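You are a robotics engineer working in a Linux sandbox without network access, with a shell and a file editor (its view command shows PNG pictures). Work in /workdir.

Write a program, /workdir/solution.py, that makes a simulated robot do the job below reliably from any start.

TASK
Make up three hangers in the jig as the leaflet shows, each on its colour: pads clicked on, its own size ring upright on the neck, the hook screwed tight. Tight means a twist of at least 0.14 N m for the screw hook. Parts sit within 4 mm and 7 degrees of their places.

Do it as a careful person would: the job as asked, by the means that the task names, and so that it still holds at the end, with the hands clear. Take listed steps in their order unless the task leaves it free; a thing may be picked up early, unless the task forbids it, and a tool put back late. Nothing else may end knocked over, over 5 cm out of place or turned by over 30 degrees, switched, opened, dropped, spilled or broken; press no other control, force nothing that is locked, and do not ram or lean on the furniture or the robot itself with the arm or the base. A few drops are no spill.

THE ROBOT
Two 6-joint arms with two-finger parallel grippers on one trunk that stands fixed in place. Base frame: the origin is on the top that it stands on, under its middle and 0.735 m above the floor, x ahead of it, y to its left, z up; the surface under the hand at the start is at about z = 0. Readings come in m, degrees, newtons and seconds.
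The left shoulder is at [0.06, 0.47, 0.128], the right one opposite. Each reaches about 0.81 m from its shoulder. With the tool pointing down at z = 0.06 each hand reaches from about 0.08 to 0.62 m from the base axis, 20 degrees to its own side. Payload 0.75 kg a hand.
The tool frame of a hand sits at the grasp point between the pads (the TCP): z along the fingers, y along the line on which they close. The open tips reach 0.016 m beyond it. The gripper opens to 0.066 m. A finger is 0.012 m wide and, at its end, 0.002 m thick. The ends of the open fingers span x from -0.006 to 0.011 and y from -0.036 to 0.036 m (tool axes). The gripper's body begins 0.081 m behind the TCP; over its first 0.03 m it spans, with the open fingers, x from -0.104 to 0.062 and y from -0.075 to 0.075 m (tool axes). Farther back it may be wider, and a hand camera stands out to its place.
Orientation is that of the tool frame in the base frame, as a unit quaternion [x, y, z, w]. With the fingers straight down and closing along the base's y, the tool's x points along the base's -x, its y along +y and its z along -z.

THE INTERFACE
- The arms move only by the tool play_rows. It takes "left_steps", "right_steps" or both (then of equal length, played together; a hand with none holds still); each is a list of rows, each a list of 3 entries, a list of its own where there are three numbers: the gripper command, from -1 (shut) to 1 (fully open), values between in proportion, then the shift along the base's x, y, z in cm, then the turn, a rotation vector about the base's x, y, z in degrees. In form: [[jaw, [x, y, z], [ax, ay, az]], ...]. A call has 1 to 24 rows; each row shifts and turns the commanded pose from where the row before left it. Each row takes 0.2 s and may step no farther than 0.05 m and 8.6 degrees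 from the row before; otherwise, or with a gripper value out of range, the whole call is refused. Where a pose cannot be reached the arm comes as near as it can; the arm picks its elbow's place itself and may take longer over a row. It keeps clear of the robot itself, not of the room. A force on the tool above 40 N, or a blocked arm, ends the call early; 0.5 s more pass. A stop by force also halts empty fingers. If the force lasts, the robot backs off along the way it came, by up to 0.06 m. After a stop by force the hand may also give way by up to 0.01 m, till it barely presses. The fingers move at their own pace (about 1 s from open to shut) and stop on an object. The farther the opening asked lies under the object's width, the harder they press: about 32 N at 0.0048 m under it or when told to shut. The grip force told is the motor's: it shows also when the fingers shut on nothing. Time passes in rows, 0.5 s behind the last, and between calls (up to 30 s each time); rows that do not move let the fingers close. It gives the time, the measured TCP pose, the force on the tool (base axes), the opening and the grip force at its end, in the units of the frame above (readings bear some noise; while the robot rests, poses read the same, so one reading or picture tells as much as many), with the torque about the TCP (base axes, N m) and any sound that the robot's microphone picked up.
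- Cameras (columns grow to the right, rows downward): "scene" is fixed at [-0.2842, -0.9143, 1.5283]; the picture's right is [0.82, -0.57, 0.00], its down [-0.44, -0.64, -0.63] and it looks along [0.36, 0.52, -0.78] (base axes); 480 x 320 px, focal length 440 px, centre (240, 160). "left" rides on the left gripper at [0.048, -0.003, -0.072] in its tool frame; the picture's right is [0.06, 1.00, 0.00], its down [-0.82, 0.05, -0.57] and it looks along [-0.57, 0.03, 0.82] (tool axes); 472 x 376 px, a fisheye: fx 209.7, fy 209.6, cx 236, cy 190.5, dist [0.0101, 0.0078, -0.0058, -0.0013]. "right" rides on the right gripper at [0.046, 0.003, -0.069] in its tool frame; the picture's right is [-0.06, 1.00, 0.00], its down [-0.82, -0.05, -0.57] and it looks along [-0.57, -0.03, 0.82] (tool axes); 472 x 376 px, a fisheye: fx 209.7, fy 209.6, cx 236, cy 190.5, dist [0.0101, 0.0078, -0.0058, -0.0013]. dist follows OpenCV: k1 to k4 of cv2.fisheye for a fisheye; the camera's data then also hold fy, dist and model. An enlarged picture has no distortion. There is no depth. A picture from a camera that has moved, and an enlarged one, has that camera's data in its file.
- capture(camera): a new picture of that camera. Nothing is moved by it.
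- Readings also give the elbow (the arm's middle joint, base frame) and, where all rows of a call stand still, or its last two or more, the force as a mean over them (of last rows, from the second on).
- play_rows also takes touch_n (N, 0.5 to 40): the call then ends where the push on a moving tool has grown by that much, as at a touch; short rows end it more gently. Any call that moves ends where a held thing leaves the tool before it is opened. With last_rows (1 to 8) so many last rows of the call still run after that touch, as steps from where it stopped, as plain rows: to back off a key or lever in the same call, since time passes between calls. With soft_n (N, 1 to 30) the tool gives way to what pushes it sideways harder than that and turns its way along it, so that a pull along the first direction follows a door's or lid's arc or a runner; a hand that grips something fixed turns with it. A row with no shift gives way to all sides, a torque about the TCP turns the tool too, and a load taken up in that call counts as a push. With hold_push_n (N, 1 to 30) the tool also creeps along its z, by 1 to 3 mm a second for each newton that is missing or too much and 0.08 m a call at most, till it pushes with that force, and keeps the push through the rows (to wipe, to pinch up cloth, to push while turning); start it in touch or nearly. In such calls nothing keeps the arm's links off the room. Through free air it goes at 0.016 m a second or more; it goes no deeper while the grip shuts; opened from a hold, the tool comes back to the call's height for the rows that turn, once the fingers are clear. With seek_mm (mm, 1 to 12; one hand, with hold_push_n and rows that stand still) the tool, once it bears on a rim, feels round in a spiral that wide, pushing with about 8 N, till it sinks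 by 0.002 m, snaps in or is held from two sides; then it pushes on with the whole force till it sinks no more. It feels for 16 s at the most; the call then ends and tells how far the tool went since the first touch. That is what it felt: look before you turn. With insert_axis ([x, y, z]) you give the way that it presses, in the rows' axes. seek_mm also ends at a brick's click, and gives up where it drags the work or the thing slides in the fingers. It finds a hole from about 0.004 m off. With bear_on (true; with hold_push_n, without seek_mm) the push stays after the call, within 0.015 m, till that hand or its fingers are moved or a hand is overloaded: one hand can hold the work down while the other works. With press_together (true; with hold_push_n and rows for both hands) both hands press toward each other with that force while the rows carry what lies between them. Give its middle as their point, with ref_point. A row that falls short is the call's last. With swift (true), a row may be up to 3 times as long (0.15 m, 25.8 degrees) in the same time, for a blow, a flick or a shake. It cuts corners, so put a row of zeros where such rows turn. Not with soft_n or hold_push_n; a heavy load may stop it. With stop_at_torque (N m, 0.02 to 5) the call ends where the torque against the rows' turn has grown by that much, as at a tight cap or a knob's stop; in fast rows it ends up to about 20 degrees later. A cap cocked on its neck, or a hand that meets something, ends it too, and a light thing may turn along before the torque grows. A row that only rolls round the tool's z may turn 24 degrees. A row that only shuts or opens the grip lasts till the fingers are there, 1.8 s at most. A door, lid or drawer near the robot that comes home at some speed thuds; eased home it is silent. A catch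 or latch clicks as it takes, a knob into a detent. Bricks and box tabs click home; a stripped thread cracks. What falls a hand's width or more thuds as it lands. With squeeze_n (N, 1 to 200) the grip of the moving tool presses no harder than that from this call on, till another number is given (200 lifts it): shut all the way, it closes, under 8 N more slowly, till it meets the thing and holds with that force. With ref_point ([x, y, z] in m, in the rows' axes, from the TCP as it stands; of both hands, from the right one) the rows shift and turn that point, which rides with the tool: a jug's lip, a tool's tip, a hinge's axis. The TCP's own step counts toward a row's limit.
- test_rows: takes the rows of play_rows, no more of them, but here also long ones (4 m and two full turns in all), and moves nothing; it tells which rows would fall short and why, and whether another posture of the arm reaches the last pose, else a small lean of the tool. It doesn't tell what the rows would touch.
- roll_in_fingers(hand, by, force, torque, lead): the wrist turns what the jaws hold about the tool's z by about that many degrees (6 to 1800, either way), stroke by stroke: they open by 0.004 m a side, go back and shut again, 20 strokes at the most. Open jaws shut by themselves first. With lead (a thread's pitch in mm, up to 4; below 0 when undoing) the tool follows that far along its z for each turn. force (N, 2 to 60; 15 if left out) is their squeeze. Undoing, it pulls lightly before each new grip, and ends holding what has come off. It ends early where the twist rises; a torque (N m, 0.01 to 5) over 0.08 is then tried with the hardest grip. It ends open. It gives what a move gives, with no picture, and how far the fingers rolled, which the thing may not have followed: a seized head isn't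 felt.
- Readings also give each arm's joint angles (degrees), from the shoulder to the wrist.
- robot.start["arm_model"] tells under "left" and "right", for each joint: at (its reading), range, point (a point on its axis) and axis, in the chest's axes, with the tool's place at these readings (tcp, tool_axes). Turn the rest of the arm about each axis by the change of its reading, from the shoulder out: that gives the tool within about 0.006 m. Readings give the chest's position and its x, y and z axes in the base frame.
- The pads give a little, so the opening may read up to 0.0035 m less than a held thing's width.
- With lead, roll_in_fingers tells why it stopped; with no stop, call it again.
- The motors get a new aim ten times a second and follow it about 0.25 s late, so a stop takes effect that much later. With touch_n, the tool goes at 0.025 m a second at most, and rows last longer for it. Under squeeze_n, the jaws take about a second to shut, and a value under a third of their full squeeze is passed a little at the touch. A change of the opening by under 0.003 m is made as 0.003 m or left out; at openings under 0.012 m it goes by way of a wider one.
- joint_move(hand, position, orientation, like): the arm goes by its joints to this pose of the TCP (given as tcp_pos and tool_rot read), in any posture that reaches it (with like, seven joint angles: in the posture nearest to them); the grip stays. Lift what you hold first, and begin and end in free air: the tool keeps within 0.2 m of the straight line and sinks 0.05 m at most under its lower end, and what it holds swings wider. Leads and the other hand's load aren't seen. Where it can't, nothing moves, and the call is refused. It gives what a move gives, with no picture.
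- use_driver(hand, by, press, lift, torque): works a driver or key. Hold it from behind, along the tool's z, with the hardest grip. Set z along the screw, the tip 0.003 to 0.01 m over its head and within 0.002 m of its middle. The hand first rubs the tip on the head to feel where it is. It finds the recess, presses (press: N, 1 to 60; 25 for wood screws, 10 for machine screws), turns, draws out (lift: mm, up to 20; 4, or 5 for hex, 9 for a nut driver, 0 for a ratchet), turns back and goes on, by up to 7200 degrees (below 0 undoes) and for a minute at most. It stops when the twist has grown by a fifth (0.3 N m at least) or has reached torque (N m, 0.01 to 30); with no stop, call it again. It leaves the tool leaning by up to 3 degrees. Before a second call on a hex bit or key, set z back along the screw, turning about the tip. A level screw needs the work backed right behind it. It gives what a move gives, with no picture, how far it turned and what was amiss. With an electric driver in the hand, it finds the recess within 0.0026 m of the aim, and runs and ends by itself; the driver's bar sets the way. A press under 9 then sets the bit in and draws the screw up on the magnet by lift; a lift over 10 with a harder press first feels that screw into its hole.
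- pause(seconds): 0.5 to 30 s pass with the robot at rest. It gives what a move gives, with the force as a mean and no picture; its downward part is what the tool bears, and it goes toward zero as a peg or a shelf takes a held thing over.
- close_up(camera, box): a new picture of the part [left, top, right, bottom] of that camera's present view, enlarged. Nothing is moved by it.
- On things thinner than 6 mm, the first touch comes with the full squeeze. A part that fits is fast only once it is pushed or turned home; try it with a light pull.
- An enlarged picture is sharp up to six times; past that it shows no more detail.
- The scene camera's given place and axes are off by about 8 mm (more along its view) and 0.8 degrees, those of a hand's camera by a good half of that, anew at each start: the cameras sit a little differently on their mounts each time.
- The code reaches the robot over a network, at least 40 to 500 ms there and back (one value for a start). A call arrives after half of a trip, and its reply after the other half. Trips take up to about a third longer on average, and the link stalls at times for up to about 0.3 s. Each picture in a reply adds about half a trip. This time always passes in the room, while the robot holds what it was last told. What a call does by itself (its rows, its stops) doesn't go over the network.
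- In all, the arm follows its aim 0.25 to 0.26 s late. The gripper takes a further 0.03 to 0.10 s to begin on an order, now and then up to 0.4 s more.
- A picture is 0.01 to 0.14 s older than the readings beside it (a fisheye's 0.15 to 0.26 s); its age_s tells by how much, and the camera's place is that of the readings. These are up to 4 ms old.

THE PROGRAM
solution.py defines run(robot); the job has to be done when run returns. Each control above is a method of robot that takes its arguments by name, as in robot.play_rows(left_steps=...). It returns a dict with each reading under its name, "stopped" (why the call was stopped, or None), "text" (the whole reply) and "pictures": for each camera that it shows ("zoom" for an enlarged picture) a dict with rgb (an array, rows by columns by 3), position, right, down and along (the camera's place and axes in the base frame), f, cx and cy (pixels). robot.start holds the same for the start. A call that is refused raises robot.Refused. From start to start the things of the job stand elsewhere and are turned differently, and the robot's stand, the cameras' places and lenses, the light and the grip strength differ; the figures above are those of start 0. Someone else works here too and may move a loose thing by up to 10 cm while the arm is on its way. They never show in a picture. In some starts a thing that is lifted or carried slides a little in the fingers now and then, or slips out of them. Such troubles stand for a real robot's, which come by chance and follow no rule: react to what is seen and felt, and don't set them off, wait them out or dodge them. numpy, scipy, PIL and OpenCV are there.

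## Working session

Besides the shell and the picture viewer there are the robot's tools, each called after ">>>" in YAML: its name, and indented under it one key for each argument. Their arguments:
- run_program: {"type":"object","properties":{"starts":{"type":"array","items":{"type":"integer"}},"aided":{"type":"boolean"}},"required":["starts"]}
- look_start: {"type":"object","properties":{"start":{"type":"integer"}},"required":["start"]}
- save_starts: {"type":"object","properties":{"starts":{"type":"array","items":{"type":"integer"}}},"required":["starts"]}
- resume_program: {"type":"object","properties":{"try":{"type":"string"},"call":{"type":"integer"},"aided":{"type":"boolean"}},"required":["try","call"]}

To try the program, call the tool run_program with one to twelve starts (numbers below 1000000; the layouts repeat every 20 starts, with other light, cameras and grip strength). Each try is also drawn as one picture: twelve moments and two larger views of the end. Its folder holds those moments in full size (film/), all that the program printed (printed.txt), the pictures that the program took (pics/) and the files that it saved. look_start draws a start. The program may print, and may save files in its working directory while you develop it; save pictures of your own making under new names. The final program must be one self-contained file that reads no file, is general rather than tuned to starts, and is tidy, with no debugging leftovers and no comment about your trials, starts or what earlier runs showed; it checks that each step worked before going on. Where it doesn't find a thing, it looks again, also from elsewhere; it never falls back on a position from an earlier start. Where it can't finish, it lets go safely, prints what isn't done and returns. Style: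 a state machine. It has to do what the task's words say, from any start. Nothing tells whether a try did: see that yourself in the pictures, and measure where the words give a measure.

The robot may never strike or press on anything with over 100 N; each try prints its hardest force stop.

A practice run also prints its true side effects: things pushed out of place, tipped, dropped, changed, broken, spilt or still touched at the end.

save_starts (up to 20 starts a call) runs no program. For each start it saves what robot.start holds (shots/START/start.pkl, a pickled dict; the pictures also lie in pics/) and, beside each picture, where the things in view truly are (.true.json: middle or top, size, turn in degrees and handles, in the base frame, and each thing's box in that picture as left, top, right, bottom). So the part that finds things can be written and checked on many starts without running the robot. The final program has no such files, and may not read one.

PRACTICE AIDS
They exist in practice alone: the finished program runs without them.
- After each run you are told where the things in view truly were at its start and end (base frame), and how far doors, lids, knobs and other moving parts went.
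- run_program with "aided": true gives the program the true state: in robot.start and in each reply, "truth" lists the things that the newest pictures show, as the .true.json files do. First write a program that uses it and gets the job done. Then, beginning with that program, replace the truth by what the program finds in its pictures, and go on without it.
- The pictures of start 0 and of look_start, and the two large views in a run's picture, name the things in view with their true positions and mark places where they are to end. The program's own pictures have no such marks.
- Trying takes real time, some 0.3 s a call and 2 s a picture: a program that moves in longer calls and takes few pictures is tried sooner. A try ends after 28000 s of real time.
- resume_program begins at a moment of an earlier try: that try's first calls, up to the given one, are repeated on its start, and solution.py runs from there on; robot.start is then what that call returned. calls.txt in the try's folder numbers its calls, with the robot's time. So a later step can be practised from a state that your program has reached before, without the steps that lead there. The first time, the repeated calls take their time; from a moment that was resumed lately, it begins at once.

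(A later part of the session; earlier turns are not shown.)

View /workdir/view/t.png

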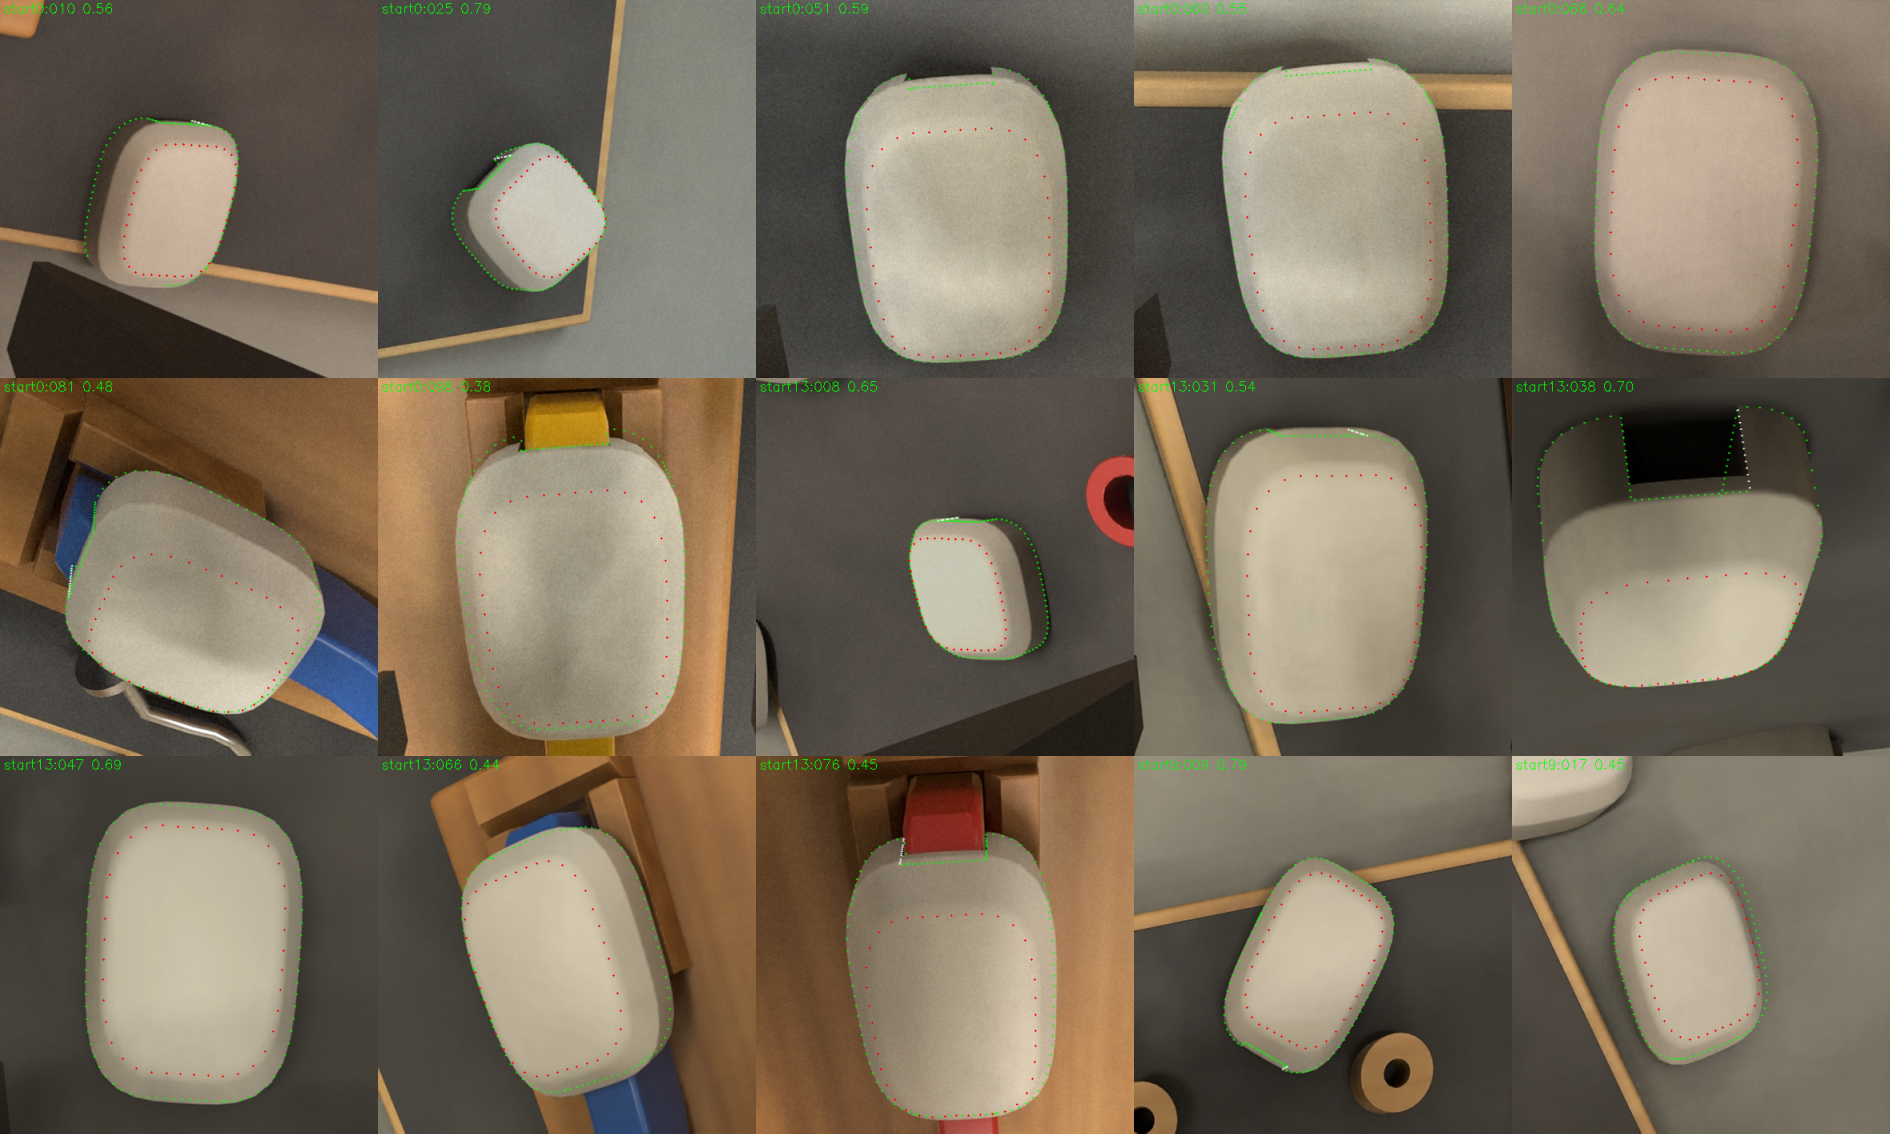

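```bash
cd /workdir; wc -l src/*.py dev/*.py; cat src/a_geometry.py src/b_vision.py
```

```text
   202 src/a_geometry.py
   216 src/b_vision.py
    71 src/c_models.py
    95 src/d_parts.py
   199 src/e_kinematics.py
   312 src/f_arm.py
    93 src/g_setup.py
    98 src/h_kinds.py
   283 src/i_find.py
   115 src/j_plan.py
   518 src/k_job.py
    15 dev/an1.py
     7 dev/an2.py
    18 dev/boot.py
    39 dev/bundle.py
    12 dev/calls.py
    16 dev/cmdtrack.py
    17 dev/ev.py
   113 dev/exp.py
    14 dev/grid.py
   101 dev/h_plan.py
   103 dev/harness.py
    31 dev/kin0.py
   102 dev/lib.py
    20 dev/m1.py
    19 dev/md.py
     8 dev/mont.py
    17 dev/parts.py
    60 dev/pm.py
    10 dev/stops.py
    19 dev/sv.py
    15 dev/t1.py
    17 dev/t10.py
    29 dev/t11.py
    22 dev/t12.py
     9 dev/t13.py
    18 dev/t14.py
    12 dev/t15.py
    19 dev/t16.py
     9 dev/t17.py
     9 dev/t18.py
    13 dev/t19.py
     9 dev/t2.py
    22 dev/t20.py
    21 dev/t21.py
    13 dev/t22.py
    13 dev/t23.py
    18 dev/t24.py
    18 dev/t25.py
    17 dev/t26.py
    11 dev/t27.py
    14 dev/t28.py
    25 dev/t29.py
    17 dev/t3.py
     9 dev/t4.py
    28 dev/t5.py
    29 dev/t6.py
    31 dev/t7.py
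    37 dev/t8.py
    31 dev/t9.py
    18 dev/tile.py
    15 dev/truth.py
    17 dev/tv.py
    28 dev/vis.py
  3556 total
import itertools
import math

import cv2
import numpy as np
from scipy.spatial import ConvexHull, cKDTree
from scipy.spatial.transform import Rotation

MM = 0.001
X, Y, Z = np.eye(3)


# ---------------------------------------------------------------------------------------------
# Rigid poses (4 x 4 matrices; metres and degrees)
# ---------------------------------------------------------------------------------------------

def turn(vector):
    """Rotation matrix of a rotation vector in degrees."""
    return cv2.Rodrigues(np.radians(np.asarray(vector, float)))[0]


def turn_of(matrix):
    return Rotation.from_matrix(matrix[:3, :3]).as_rotvec(degrees=True)


def pose(place=(0, 0, 0), rotation=None):
    result = np.eye(4)
    result[:3, 3] = place
    if rotation is not None:
        result[:3, :3] = rotation
    return result


def spin(vector):
    return pose(rotation=turn(vector))


def inv(frame):
    return pose(-frame[:3, :3].T @ frame[:3, 3], frame[:3, :3].T)


def tidy(frame):
    """Clears a pose of rounding errors."""
    return pose(frame[:3, 3], Rotation.from_matrix(frame[:3, :3]).as_matrix())


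def nudge(change):
    """The pose of a shift (m) and a rotation vector (radians)."""
    return pose(change[:3], turn(np.degrees(change[3:])))


def put(frame, points):
    return np.asarray(points, float) @ frame[:3, :3].T + frame[:3, 3]


def norm(vector):
    return float(np.linalg.norm(vector))


def unit(vectors):
    return vectors / np.maximum(np.linalg.norm(vectors, axis=-1, keepdims=True), 1e-12)


def angle(a, b):
    return math.degrees(math.atan2(norm(np.cross(a, b)), np.dot(a, b)))


def heading(vector):
    return math.degrees(math.atan2(vector[1], vector[0]))


def wrap(degrees, period=360):
    return (degrees + period / 2) % period - period / 2


def swing(a, b):
    """The least rotation that takes direction a to direction b."""
    return turn(unit(np.cross(a, b)) * angle(a, b))


def gap(a, b):
    """Distance and angle between two poses."""
    return norm(a[:3, 3] - b[:3, 3]), norm(turn_of(inv(a) @ b))


def blend(a, b, share):
    return pose(a[:3, 3] + share * (b[:3, 3] - a[:3, 3]),
                a[:3, :3] @ turn(share * turn_of(inv(a) @ b)))


def about(point, rotation):
    """The motion that turns things about a point."""
    return pose(point - rotation @ point, rotation)


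# ---------------------------------------------------------------------------------------------
# Shapes: edges to be matched in pictures, and convex lumps that hide things or are in the way
# ---------------------------------------------------------------------------------------------

ANY, PALE, DARK, WOOD, RED, YELLOW, BLUE, METAL = range(8)


class Lump:
    def __init__(self, points):
        hull = ConvexHull(points)
        self.points = points[hull.vertices]
        self.planes = np.unique(hull.equations.round(7), axis=0)
        self.centre = (self.points.min(0) + self.points.max(0)) / 2
        self.radius = np.linalg.norm(self.points - self.centre, axis=1).max()

    def blocks(self, points, eye, grow):
        """Which of the points it hides from the eye."""
        ways = points - eye
        share = np.clip(ways @ (self.centre - eye) / (ways * ways).sum(1), 0, 1)
        miss = np.linalg.norm(eye + share[:, None] * ways - self.centre, axis=1)
        near = np.flatnonzero(miss < self.radius + 2 * abs(grow))
        hidden = np.zeros(len(points), bool)
        if len(near):
            rate = ways[near] @ self.planes[:, :3].T
            rate[np.abs(rate) < 1e-12] = 1e-12
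            cross = (grow - self.planes[:, 3] - self.planes[:, :3] @ eye) / rate
            enter = np.where(rate < 0, cross, 0).max(1)
            hidden[near] = enter < np.where(rate > 0, cross, 1).min(1).clip(max=1)
        return hidden

    def distance(self, points):
        """A lower bound of the points' distance from it, below zero inside."""
        return (points @ self.planes[:, :3].T + self.planes[:, 3]).max(1)


class Shape:
    """Sizes are given in mm and kept in m."""

    def __init__(self, spacing):
        self.spacing = spacing
        self.lumps = []
        self.samples = np.zeros((0, 15))

    def lump(self, points):
        self.lumps.append(Lump(np.reshape(points, (-1, 3)) * MM))

    def edges(self, starts, ends, faces_a, faces_b, colour, creased, spacing=None):
        """Samples edges that lie between faces of the given normals."""
        lengths = np.linalg.norm(ends - starts, axis=1)
        counts = np.ceil(lengths / (spacing or self.spacing) - 0.0123).astype(int)
        index = np.repeat(np.arange(len(counts)), counts)
        share = (np.arange(len(index)) - (counts.cumsum() - counts)[index] + 0.5) / counts[index]
        points = starts[index] + share[:, None] * (ends - starts)[index]
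        self.samples = np.vstack([self.samples, np.column_stack([
            points * MM, unit(ends - starts)[index], faces_a[index], faces_b[index],
            np.full(len(index), colour), np.broadcast_to(creased, len(counts))[index],
            (lengths[index] / counts[index]) * MM])])

    def mark(self, corners, colour, spacing=None):
        """The border of a flat patch that faces up, of that colour to the left of the way round."""
        starts = np.asarray(corners, float)
        ends = np.roll(starts, -1, 0)
        up = np.tile(Z, (len(starts), 1))
        self.edges(starts, ends, up, unit(np.cross(ends - starts, up)), colour, 2, spacing)

    def loft(self, loops, colour, crease=40, solid=True, spacing=None):
        """A closed surface through loops that have the same number of points."""
        loops = np.asarray(loops, float)
        closed = np.allclose(loops[0], loops[-1])
        ahead = np.roll(loops, -1, 1)
        faces = np.cross(ahead[1:] - loops[:-1], loops[1:] - ahead[:-1])
        caps = np.cross(loops, ahead).sum(1)
        volume = (faces * loops[:-1]).sum() + caps[-1] @ loops[-1, 0] - caps[0] @ loops[0, 0]
        faces, caps = unit(faces) * np.sign(volume), unit(caps) * np.sign(volume)
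        flat = np.ones((1, loops.shape[1], 1))
        below = np.concatenate([faces[-1:] if closed else -caps[0] * flat, faces])
        above = np.concatenate([faces, faces[:1] if closed else caps[-1] * flat])
        last = len(loops) - closed
        for group in ((loops[:last], ahead[:last], below[:last], above[:last]),
                      (loops[:-1], loops[1:], faces, np.roll(faces, 1, 1))):
            starts, ends, a, b = (part.reshape(-1, 3) for part in group)
            bend = (a * b).sum(1)
            keep = bend < 1 - 1e-6
            self.edges(starts[keep], ends[keep], a[keep], b[keep], colour,
                       bend[keep] < math.cos(math.radians(crease)), spacing)
        if solid:
            self.lump(loops)

    def box(self, low, high, colour, **options):
        self.loft([[(low[0], low[1], z), (high[0], low[1], z), (high[0], high[1], z),
                    (low[0], high[1], z)] for z in (low[2], high[2])], colour, **options)

    def lathe(self, profile, colour, centre=(0, 0, 0), sides=32, **options):
        """A body of revolution about z, from (radius, height) pairs."""
        self.loft([circle(radius, height, sides) + centre for radius, height in profile],
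                  colour, **options)

    def blocks(self, points, eye, grow):
        hidden = np.zeros(len(points), bool)
        for lump in self.lumps:
            hidden |= lump.blocks(points, eye, grow)
        return hidden


def circle(radius, height, sides):
    steps = np.arange(sides) * 2 * math.pi / sides
    return np.column_stack([radius * np.cos(steps), radius * np.sin(steps), np.full(sides, height)])
from a_geometry import *  # DEV


# ---------------------------------------------------------------------------------------------
# Pictures, and the fitting of shapes to their edges
# ---------------------------------------------------------------------------------------------

class View:
    """A picture. Its frame has x to the right, y down and z along the line of sight."""

    def __init__(self, picture):
        self.rgb = np.asarray(picture["rgb"])
        self.frame = pose(picture["position"], Rotation.from_matrix(np.column_stack(
            [picture["right"], picture["down"], picture["along"]])).as_matrix())
        self.focal = np.array([picture["f"], picture.get("fy", picture["f"])])
        self.middle = np.array([picture["cx"], picture["cy"]]) - 0.5
        self.dist = np.asarray(picture["dist"]) if picture.get("model") == "fisheye" else None
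        self.height, self.width = self.rgb.shape[:2]
        self.screens = []

    def bend(self, theta):
        return theta * (1 + sum(k * theta ** (2 * n + 2) for n, k in enumerate(self.dist)))

    def project(self, local):
        """Pixels of points that are given in the camera's frame."""
        if self.dist is None:
            scale = 1 / np.maximum(local[..., 2], 1e-4)
        else:
            radius = np.maximum(np.hypot(local[..., 0], local[..., 1]), 1e-9)
            scale = self.bend(np.minimum(np.arctan2(radius, local[..., 2]), 1.4)) / radius
        return local[..., :2] * scale[..., None] * self.focal + self.middle

    def pixels(self, points):
        return self.project(put(inv(self.frame), points))

    def rays(self, pixels):
        """Directions in the base frame."""
        flat = (np.asarray(pixels, float) - self.middle) / self.focal
        depth = np.ones(flat.shape[:-1])
        if self.dist is not None:
            radius = np.maximum(np.linalg.norm(flat, axis=-1), 1e-9)
            theta = radius.copy()
            for _ in range(4):
                theta = np.minimum(theta + radius - self.bend(theta), 1.45)
            depth = radius / np.tan(theta)
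        return unit(np.concatenate([flat, depth[..., None]], -1)) @ self.frame[:3, :3].T

    def on_level(self, pixels, height):
        rays = self.rays(pixels)
        eye = self.frame[:3, 3]
        return eye + rays * ((height - eye[2]) / np.minimum(rays[..., 2:], -0.05))

    def shows(self, pixels, border=3):
        inside = ((pixels > border) & (pixels < [self.width - 1 - border, self.height - 1 - border]))
        inside = inside.all(-1)
        if self.dist is not None:
            offset = pixels - self.middle
            inside &= (np.linalg.norm(offset, axis=-1) < 226 - border) & (offset[..., 1] < 135)
        return inside

    def screened(self, points):
        """Which points (base frame) lie behind what rides with the camera."""
        hidden = np.zeros(len(points), bool)
        for shape, place, grow in self.screens:
            back = inv(self.frame @ place)
            hidden |= shape.blocks(put(back, points), put(back, self.frame[:3, 3]), grow)
        return hidden

    def colours(self, pixels):
        pixels = pixels.astype(np.float32)
        return cv2.remap(self.rgb.astype(np.float32), pixels[..., 0], pixels[..., 1],
                         cv2.INTER_LINEAR, borderMode=cv2.BORDER_REPLICATE)


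def tint(rgb, colour):
    """A measure that is higher on a thing of that colour than round it."""
    r, g, b = rgb[..., 0], rgb[..., 1], rgb[..., 2]
    total = r + g + b + 30
    if colour == PALE:
        return 0.3 * np.log(b + 10) - 0.5 * np.abs(r - b) / total
    if colour == DARK:
        return -0.35 * np.log(total)
    if colour == WOOD:
        return (r - b) / total + 0.15 * np.log(total)
    if colour == YELLOW:
        return 1.5 * (g - b) / total + 0.05 * np.log(total)
    return (r - g) / total if colour == RED else (b - r) / total


class Outline:
    """The edges of a placed shape that a view should show."""

    def __init__(self, view, shape, place, others=(), pitch=5.0, only=None):
        self.view = view
        samples = shape.samples if only is None else shape.samples[only(shape.samples[:, :3])]
        eye = put(inv(place), view.frame[:3, 3])
        sight = unit(eye - samples[:, :3])
        face_a, face_b = (samples[:, 6:9] * sight).sum(1), (samples[:, 9:12] * sight).sum(1)
        creased = samples[:, 13]
        rim = ((face_a > 0) != (face_b > 0)) & (creased < 2)
        keep = rim | ((creased == 1) & (np.minimum(face_a, face_b) > 0.08))
        keep |= (creased == 2) & (face_a > 0.15)
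        samples, rim = samples[keep], rim[keep] | (creased[keep] == 2)
        points = put(place, samples[:, :3])
        pixels = view.pixels(points)
        along = view.pixels(points + samples[:, 3:6] @ place[:3, :3].T * 1e-5) - pixels
        length = np.linalg.norm(along, axis=1) * 1e5 * samples[:, 14]
        keep = np.flatnonzero(view.shows(pixels) & ((points - view.frame[:3, 3]) @ view.frame[:3, 2] > 0.01))
        keep = keep[np.diff(np.floor(np.cumsum(np.minimum(length[keep] / pitch, 1)) + 0.5), prepend=0) > 0]
        keep = keep[~view.screened(points[keep])]
        for other, where in ((shape, place), *others):
            back = inv(where)
            keep = keep[~other.blocks(put(back, points[keep]), put(back, view.frame[:3, 3]), -0.25 * MM)]
        samples = samples[keep]
        self.local, self.pixels, self.along = samples[:, :3], pixels[keep], unit(along[keep])
        outward = (samples[:, 6:9] * (samples[:, 13:14] < 2) + samples[:, 9:12]) @ place[:3, :3].T
        across = self.along[:, ::-1] * [1, -1]
        sense = ((view.pixels(points[keep] + outward * 1e-5) - self.pixels) * across).sum(1)
        self.across = across * np.where(sense < 0, -1, 1)[:, None]
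        self.colour = np.where(rim[keep], samples[:, 12], ANY)
        scale = view.focal[0] * MM / norm(eye)
        self.calm = int(np.clip(2.2 * scale + 2, 4, 14)) if METAL in self.colour else 0

    def find(self, reach):
        """Notes the three best edges across each sample: their offsets and strengths."""
        stride = max(1.0, reach / 14)
        count = math.ceil(reach / stride) + 4
        steps = np.arange(-count, count + 1 + self.calm) * stride
        self.offsets = self.strengths = np.zeros((0, 3))
        if not len(self.pixels):
            return
        line = self.pixels[:, None] + steps[:, None] * self.across[:, None]
        taps = np.array([-1.5, 0, 1.5]) * stride
        rgb = self.view.colours(np.concatenate([line + t * self.along[:, None] for t in taps]))
        rgb = rgb.reshape(3, len(line), -1, 3).mean(0)
        inner, outer = (rgb[:, :-4] + rgb[:, 1:-3]) / 2, (rgb[:, 3:-1] + rgb[:, 4:]) / 2
        step = 0.35 * np.linalg.norm(np.log((inner + 10) / (outer + 10)), axis=2) / math.sqrt(3)
        for colour in np.unique(self.colour[self.colour != ANY]):
            rows = self.colour == colour
            if colour != METAL:
                step[rows] = tint(inner[rows], colour) - tint(outer[rows], colour)
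        middle = step[:, 1:-1]
        peaks = np.where((middle >= step[:, :-2]) & (middle > step[:, 2:]), middle, 0)
        if self.calm:
            # Polished metal has strong edges within it; its rim is the one with none farther out.
            beyond = np.max([np.roll(middle, -k, 1) for k in range(3, self.calm + 1)], 0)
            rims = 0.015 + 0.1 * (peaks / (peaks + 0.03) - beyond / (beyond + 0.03) - 0.1)
            peaks = np.where((self.colour == METAL)[:, None], rims, peaks)
            peaks[:, -self.calm:] = 0
        peaks *= self.view.shows(line[:, 3:-3], 1)
        best = np.argsort(-peaks, 1)[:, :3]
        rows = np.arange(len(line))[:, None]
        window = rgb[rows[..., None], best[..., None] + np.arange(7)]
        first, last = window[:, :, :2].mean(2), window[:, :, -2:].mean(2)
        change = (first - last)[:, :, None]
        share = ((window - last[:, :, None]) * change).sum(3) / ((change * change).sum(3) + 1e-6)
        shift = np.clip(share[:, :, 1:-1].clip(-0.1, 1.1).sum(2) - 2.5, -1.5, 1.5)
        self.offsets = steps[best + 3] + shift * stride
        self.strengths = np.clip((peaks[rows, best] - 0.015) / 0.07, 0, 1)


class Fit:
    """Moves a pivot, and the shapes that ride on it, till their edges lie on those in the views.

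    spread holds the doubt of the first guess, along (m) and about (degrees) the pivot's axes.
    reaches are the widths of the search in pixels, one for each round. parts lists the shapes
    with their poses on the pivot, or gives that list for a view.
    """

    def __init__(self, views, parts, pivot, spread, reaches, others=(), only=None, pitch=5.0):
        sigma = np.concatenate([spread[:3], np.radians(spread[3:])])
        self.pivot = pivot = tidy(pivot)
        for reach in reaches:
            self.outlines = []
            for view in views:
                riders = parts(view) if callable(parts) else parts
                placed = [(shape, self.pivot @ place) for shape, place in riders]
                for n, (shape, place) in enumerate(placed):
                    rest = [*placed[:n], *placed[n + 1:], *others]
                    outline = Outline(view, shape, place, rest, pitch, only)
                    outline.find(reach)
                    outline.riding = put(riders[n][1], outline.local)
                    self.outlines.append(outline)
            self.count = sum(len(outline.pixels) for outline in self.outlines)
            self.share, self.doubt = 0.0, np.diag(sigma ** 2)
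            self.misses = np.full(self.count, np.inf)
            if self.count < 8:
                break
            self.settle(pivot, sigma, reach)
        self.motion = self.pivot @ inv(pivot)
        self.error = math.sqrt(np.trace(self.doubt[:3, :3]))

    def shifts(self, pivot):
        return np.concatenate([((o.view.pixels(put(pivot, o.riding)) - o.pixels) * o.across).sum(1)
                               for o in self.outlines])

    def settle(self, start, sigma, reach):
        offsets = np.concatenate([outline.offsets for outline in self.outlines])
        strengths = np.concatenate([outline.strengths for outline in self.outlines])
        origin = self.pivot
        slope = np.column_stack([self.shifts(origin @ nudge(step)) for step in np.eye(6) * 1e-5]) * 1e5
        moved = inv(start) @ origin
        before = np.concatenate([moved[:3, 3], np.radians(turn_of(moved))])
        change = np.zeros(6)
        for width in np.geomspace(max(reach / 2, 1), max(reach / 10, 0.6), 10):
            miss = offsets - (slope @ change)[:, None]
            weight = strengths * np.exp(-0.5 * (miss / width) ** 2)
            weight /= weight.sum(1, keepdims=True) + 0.1
            scale = 1 / (4 * width ** 2)
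            normal = scale * (slope.T * weight.sum(1)) @ slope + np.diag(sigma ** -2.0)
            pull = scale * slope.T @ (weight * miss).sum(1) - (before + change) / sigma ** 2
            change += np.linalg.solve(normal, pull)
        self.pivot = origin @ nudge(change)
        self.doubt = np.linalg.inv(normal)
        self.misses = np.where(strengths > 0.25, np.abs(miss), np.inf).min(1)
        self.share = float(np.mean(self.misses < max(1.5, reach / 5)))
```

```bash
cd /workdir; cat src/c_models.py src/d_parts.py src/h_kinds.py
```

```text
from b_vision import *  # DEV

BOARD = np.array([165.1, 420.5])
BOARD_TOP = 11.0
SOCKETS = [(115.4, -351.3), (115.4, -283.3), (115.4, -215.2)]
SOCKET_TOP = 24.7
PLATE_TOP = 31.0
PITCH = 80.0
PATCHES = {YELLOW: -1, RED: 0, BLUE: 1}


def make_bench():
    """The jig on its board, with the hook sockets and the hanger rack; the jig's middle is the origin."""
    bench = Shape(4)
    bench.box((-109.5, -154.5, BOARD_TOP), (109.5, 154.5, PLATE_TOP), WOOD)
    rail = [(0, PLATE_TOP), (8.4, PLATE_TOP), (8.4, 43), (2.5, 43), (0, 39.1)]
    stop = [(0, PLATE_TOP), (11, PLATE_TOP), (11, 43), (2.5, 43), (0, 39.1)]
    for colour, k in PATCHES.items():
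        x = k * PITCH
        bench.mark([(x + dx, y, PLATE_TOP) for dx, y in ((-20, -45), (20, -45), (20, 45), (-20, 45))], colour, 2)
        bench.lathe([(9.3, BOARD_TOP), (9.3, SOCKET_TOP)], WOOD, (*SOCKETS[k + 1], 0), 24)
        for end in (-1, 1):
            bench.loft([[(x + dx, end * (140.9 + dy), z) for dy, z in stop] for dx in (-14.85, 14.85)],
                       ANY, 30, spacing=2)
            for side in (-1, 1):
                bench.loft([[(x + side * (6.45 + dx), end * y, z) for dx, z in rail] for y in (105, 140.9)],
                           ANY, 30, spacing=2)
                y = 277.6 + 62.3 * k
                bench.box((end * 105.5, y + side * 6.6, BOARD_TOP), (end * 135, y + side * 12.5, 22), WOOD)
    a, b = BOARD - 5
    bench.mark([(-a, -b, BOARD_TOP), (-a, b, BOARD_TOP), (a, b, BOARD_TOP), (a, -b, BOARD_TOP)], WOOD)
    bench.lump([(x * BOARD[0], y * BOARD[1], z) for x in (-1, 1) for y in (-1, 1) for z in (0, BOARD_TOP - 0.3)])
    return bench


def make_surroundings():
    """The leaflet on its stand, the tub and the two walls, all a little larger than they are."""
    things = Shape(9)
    things.lump([(x, y, z) for y in (-290, 270) for x, z in ((188, 0), (335, 290), (420, 290), (420, 0))])
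    for low, high in (((-170, -760, 0), (240, -545, 85)), ((-500, 640, 0), (500, 760, 900)),
                      ((400, -760, 0), (500, 760, 900))):
        things.lump(list(itertools.product(*zip(low, high))))
    return things


def make_stand():
    """The robot's own fixed parts, in its base frame."""
    stand = Shape(9)
    for x, y, radius, top in ((0, 0, 62, 900), (60, 470, 115, 50), (60, -470, 115, 50), (60, 470, 85, 200),
                              (60, -470, 85, 200)):
        stand.lump([circle(radius, z, 12) + (x, y, 0) for z in (0, top)])
    return stand


def make_finger(side):
    finger = Shape(0.7)
    tip = [(-1.5, -0.07, 16), (8.53, -0.07, 16), (8.53, 1.52, 16), (-1.5, 1.52, 16)]
    root = [(-18.1, 4.59, -30), (17.39, 4.59, -30), (17.39, 22.59, -30), (-18.1, 17.6, -30)]
    finger.loft(np.array([tip, root]) * [1, side, 1], DARK, crease=179)
    finger.lump(np.array(root + [(x, y, -58) for x in (-29, 23) for y in (7, 28)]) * [1, side, 1])
    finger.lump([(x, side * y, z) for x, z in ((-29, -50), (20, -42), (29, -45), (33, -56), (22, -81),
                                              (-24, -81)) for y in (6, 30)])
    return finger


BENCH, SURROUNDINGS, STAND = make_bench(), make_surroundings(), make_stand()
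FINGERS = {side: make_finger(side) for side in (-1, 1)}


def fingers_at(opening):
    return [(FINGERS[side], pose((0, side * opening / 2, 0))) for side in (-1, 1)]
from c_models import *  # DEV


# ---------------------------------------------------------------------------------------------
# The parts. Each has z up as it sits in the finished hanger, and x along the hanger.
# ---------------------------------------------------------------------------------------------

NECK_TOP, COLLAR_TOP, PEG_AT, PEG_TOP, ARM_TOP = 88.2, 72.3, 114.0, 33.0, 26.0
CHANNEL_TOP, PAD_TOP = 10.3, 21.0
RING_RADIUS, RING_TOP = 13.5, 14.6
STUB, LOOP_AT, LOOP_RADIUS, WIRE = 12.0, 50.0, 21.0, 2.1


def make_hanger(colour):
    hanger = Shape(1.5)
    sections = [(13, 44.2, 72, 5.87), (22, 42.5, 70.2, 5.87), (31, 38, 65.5, 5.87), (42, 29.8, 57, 5.87),
                (55, 18.2, 44.6, 5.87), (66, 9.1, 35.6, 5.87), (74, 4.3, 30.3, 5.87), (82, 1.4, 27.1, 5.87),
                (90, 0, ARM_TOP, 5.87), (136, 0, ARM_TOP, 5.87), (140, 2.8, 21.7, 4.74)]
    bevel = 0.84
    half = np.array([[(x, side * y, z) for side in (1, -1) for y, z in (
        (wide - bevel, low), (wide, low + bevel), (wide, high - bevel), (wide - bevel, high))[::side]]
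        for x, low, high, wide in sections])
    loops = np.concatenate([half[::-1] * [-1, 1, 1], half])
    hanger.loft(loops, colour, 60, solid=False)
    for pair in zip(loops, loops[1:]):
        hanger.lump(pair)
    hanger.lathe([(11.04, 68.2), (11.04, COLLAR_TOP)], ANY, spacing=0.7)
    hanger.lathe([(7.46, COLLAR_TOP - 1), (7.46, NECK_TOP)], ANY, spacing=0.7)
    hanger.mark(circle(3.38, NECK_TOP, 16), DARK, 0.7)
    for end in (-1, 1):
        hanger.lathe([(3, ARM_TOP - 1), (3, PEG_TOP - 1.5), (2, PEG_TOP)], ANY, (end * PEG_AT, 0, 0), 16, spacing=0.7)
    return hanger


def pad_plan():
    way = circle(1, 0, 40) @ turn(Z * 4.5)
    plan = way * (np.abs(way) ** 3.5).sum(1, keepdims=True) ** (-1 / 3.5) * (22.6, 16.8, 0)
    return plan.clip(-22.15, 22.15)


def make_pad():
    pad = Shape(2.5)
    plan = pad_plan()
    loops = np.array([plan * scale + Z * z for scale, z in ((1, 0), (1, 11.5), (0.8, 17.9), (0.5, 19.9), (0.1, PAD_TOP))])
    pad.loft(loops, PALE, 70, solid=False)
    pad.samples = pad.samples[(np.abs(pad.samples[:, 1]) > 6.7 * MM) | (pad.samples[:, 2] > CHANNEL_TOP * MM)]
    for side in (-1, 1):
        mouth = np.array([(side * 22.15, y, z) for y, z in ((-6.5, 0), (-6.5, CHANNEL_TOP), (6.5, CHANNEL_TOP), (6.5, 0))])
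        pad.edges(mouth[:-1], mouth[1:], np.tile(side * X, (3, 1)), np.array([Y, -Z, -Y]), PALE, 1, 0.8)
        lip = np.array([(-22.15, side * 6.5, 0), (22.15, side * 6.5, 0)])
        pad.edges(lip[:1], lip[1:], -Z[None], -side * Y[None], PALE, 1, 1.5)
        foot = np.vstack([plan[side * plan[:, 1] > 6.5], lip])
        pad.lump([foot, foot + Z * 11])
    loops[0, :, 2] = CHANNEL_TOP
    pad.lump(loops)
    return pad


def make_ring(colour):
    ring = Shape(1)
    profile = [(8.1, 0), (RING_RADIUS, 0), (RING_RADIUS, RING_TOP), (8.1, RING_TOP)]
    ring.lathe(profile + profile[:1], colour, solid=False)
    ring.samples[np.hypot(*ring.samples[:, :2].T) < 10 * MM, 12] = ANY
    loops = np.array([circle(radius, z, 16) for radius, z in profile])
    for k in range(16):
        ring.lump(loops[:, [k - 1, k]])
    return ring


def wire_path():
    """The middle line of the hook, from the flange to the open end."""
    steps = np.radians(np.linspace(-39, 206, 13))
    loop = LOOP_RADIUS * np.column_stack([np.cos(steps), 0 * steps, np.sin(steps)]) + Z * LOOP_AT
    return np.vstack([Z * 4, Z * 22, loop])


def make_hook():
    hook = Shape(1.3)
    path = wire_path()
    legs = unit(np.diff(path, axis=0))
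    along = unit(np.vstack([legs[:1], legs[1:] + legs[:-1], legs[-1:]]))
    across = np.cross(Y, along) / np.append(1, (along[1:] * legs).sum(1))[:, None]
    rim = circle(WIRE, 0, 12)
    loops = path[:, None] + rim[:, :1] * across[:, None] + rim[:, 1:2] * Y
    hook.loft(loops, METAL, 179, solid=False)
    for pair in zip(loops, loops[1:]):
        hook.lump(pair)
    hook.lathe([(10, 0), (10, 3), (3, 5)], METAL, spacing=0.7)
    hook.lathe([(2, -STUB), (3, 1.5 - STUB), (3, 0.5)], METAL, sides=16, crease=179, spacing=0.7)
    return hook


HANGERS = {colour: make_hanger(colour) for colour in PATCHES}
RINGS = {colour: make_ring(colour) for colour in PATCHES}
PAD, HOOK = make_pad(), make_hook()
from g_setup import *  # DEV


# ---------------------------------------------------------------------------------------------
# Kinds of parts: how they can lie, and how they can be held
# ---------------------------------------------------------------------------------------------

TIP = np.array([3.5, 0, 16]) * MM
TIPPINGS = [np.array([turn((a * step, b * step, 0)) for a in range(-2, 3) for b in range(-2, 3)])
            for step in (3, 3, 3, 3, 3, 3, 1, 0.5)]


def pinches(point, closing, leans, width, cost=0.0, depth=0.0, along=-Z):
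    """Grips that close along a line through a point, the fingers leaning about that line.

    The fingertips go past the point by depth. Each grip is (tool pose, width, cost).
    """
    grips = []
    for side, lean in itertools.product((1, -1), leans):
        fingers = turn(closing * lean) @ along
        rotation = np.column_stack([np.cross(side * closing, fingers), side * closing, fingers])
        grips.append((pose(np.multiply(point, MM) - rotation @ (TIP - Z * depth * MM), rotation), width * MM, cost))
    return grips


class Kind:
    """What parts of one sort have in common.

    rests lists how such a part can lie on a level top, as rotation vectors; the commonest come first.
    twins are the turns about its own z that leave it as good as it was; alike tells what they make of each grip.
    least_share is how much of its outline a picture has to show where it is thought to be.
    """

    def __init__(self, name, shapes, count, least_share, weight_at, rests, twins, grips):
        self.name, self.shapes, self.count, self.least_share = name, shapes, count, least_share
        self.middle = Z * weight_at * MM
        self.twins = np.array([spin(Z * yaw) for yaw in twins])
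        self.grips, self.widths, self.costs = map(np.array, zip(*grips))
        flat = self.grips.reshape(-1, 16)
        self.alike = np.array([cKDTree(flat).query((twin @ self.grips).reshape(-1, 16))[1] for twin in self.twins])
        shape = next(iter(shapes.values()))
        self.hull = Lump(np.vstack([lump.points for lump in shape.lumps])).points
        points = np.vstack([self.hull, shape.samples[:, :3]])
        self.points = points[np.unique(np.floor(points / (3 * MM)), axis=0, return_index=True)[1]]
        self.rests = [self.laid(turn(vector), np.zeros(3)) for vector in rests]

    def laid(self, rotation, spot):
        """The pose, so turned, that has its middle over a spot and its lowest point at that height."""
        return pose(spot - rotation @ self.middle * (X + Y) - Z * (self.hull @ rotation[2]).min(), rotation)

    def settled(self, place, room):
        """The pose into which the part tips from this one, on what stands below."""
        centre, rotation = put(place, self.middle), place[:3, :3]
        for tilts in TIPPINGS:
            spokes = (self.points - self.middle) @ np.swapaxes(tilts @ rotation, 1, 2)
            heights = (room.level(spokes + centre) - spokes[..., 2]).max(1)
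            best = np.argmin(heights - 10 * MM * tilts[:, 2, 2])
            rotation = tilts[best] @ rotation
        return pose((*centre[:2], heights[best]), rotation) @ pose(-self.middle)


HANGER_KIND = Kind(
    "hanger", HANGERS, 3, 0.55, 33, [(0, 0, 0), (84, 0, 0)], (0, 180),
    [*pinches((27, 0, 51), Y, range(-20, 41, 10), 11.7), *pinches((-27, 0, 51), Y, range(-40, 21, 10), 11.7),
     *pinches((0, 0, 81), X, (*range(-75, -29, 15), *range(30, 76, 15)), 14.9, 4, depth=3)])
PAD_KIND = Kind(
    "pad", {ANY: PAD}, 6, 0.45, 10, [(0, 0, 0), (90, 0, 0), (180, 0, 0), (0, 90, 0)], (0, 180),
    [*pinches((0, 0, 4.5), Y, range(-50, 51, 10), 33.6), *pinches((0, 0, 8), Y, range(-50, 51, 10), 33.6, 1),
     *pinches((0, 0, 7), Y, (*range(-180, -59, 15), *range(60, 180, 15)), 33.6, 2, depth=2),
     *pinches((0, 0, 10), X, range(-180, 180, 15), 44.3, 3, depth=3)])
RING_KIND = Kind(
    "ring", RINGS, 3, 0.55, RING_TOP / 2, [(0, 0, 0), (90, 0, 0)], range(0, 360, 15),
    [grip for yaw in range(0, 180, 15) for grip in
     pinches((0, 0, RING_TOP / 2), turn(Z * yaw) @ Y, range(-180, 180, 15), 27, depth=2.5)])
HOOK_KIND = Kind(
    "hook", {ANY: HOOK}, 3, 0.42, 24, [(99, 0, 0), (-99, 0, 0)], (0, 180),
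    [grip for yaw in range(-30, 31, 10) for grip in pinches(
        (0, 0, 1.5), turn(Z * yaw) @ X, (*range(-135, -44, 10), *range(45, 136, 10)), 20, abs(yaw) / 20, depth=3)])
KINDS = (HANGER_KIND, PAD_KIND, RING_KIND, HOOK_KIND)


class Part:
    def __init__(self, kind, colour, place):
        self.kind, self.colour, self.place = kind, colour, place
        self.shape = kind.shapes[colour]
        self.top_known = kind is not RING_KIND

    @property
    def centre(self):
        return put(self.place, self.kind.middle)


def lifted(poses, height):
    return pose(Z * height) @ poses


def backed(tools, distance):
    return tools @ pose(-Z * distance)
```

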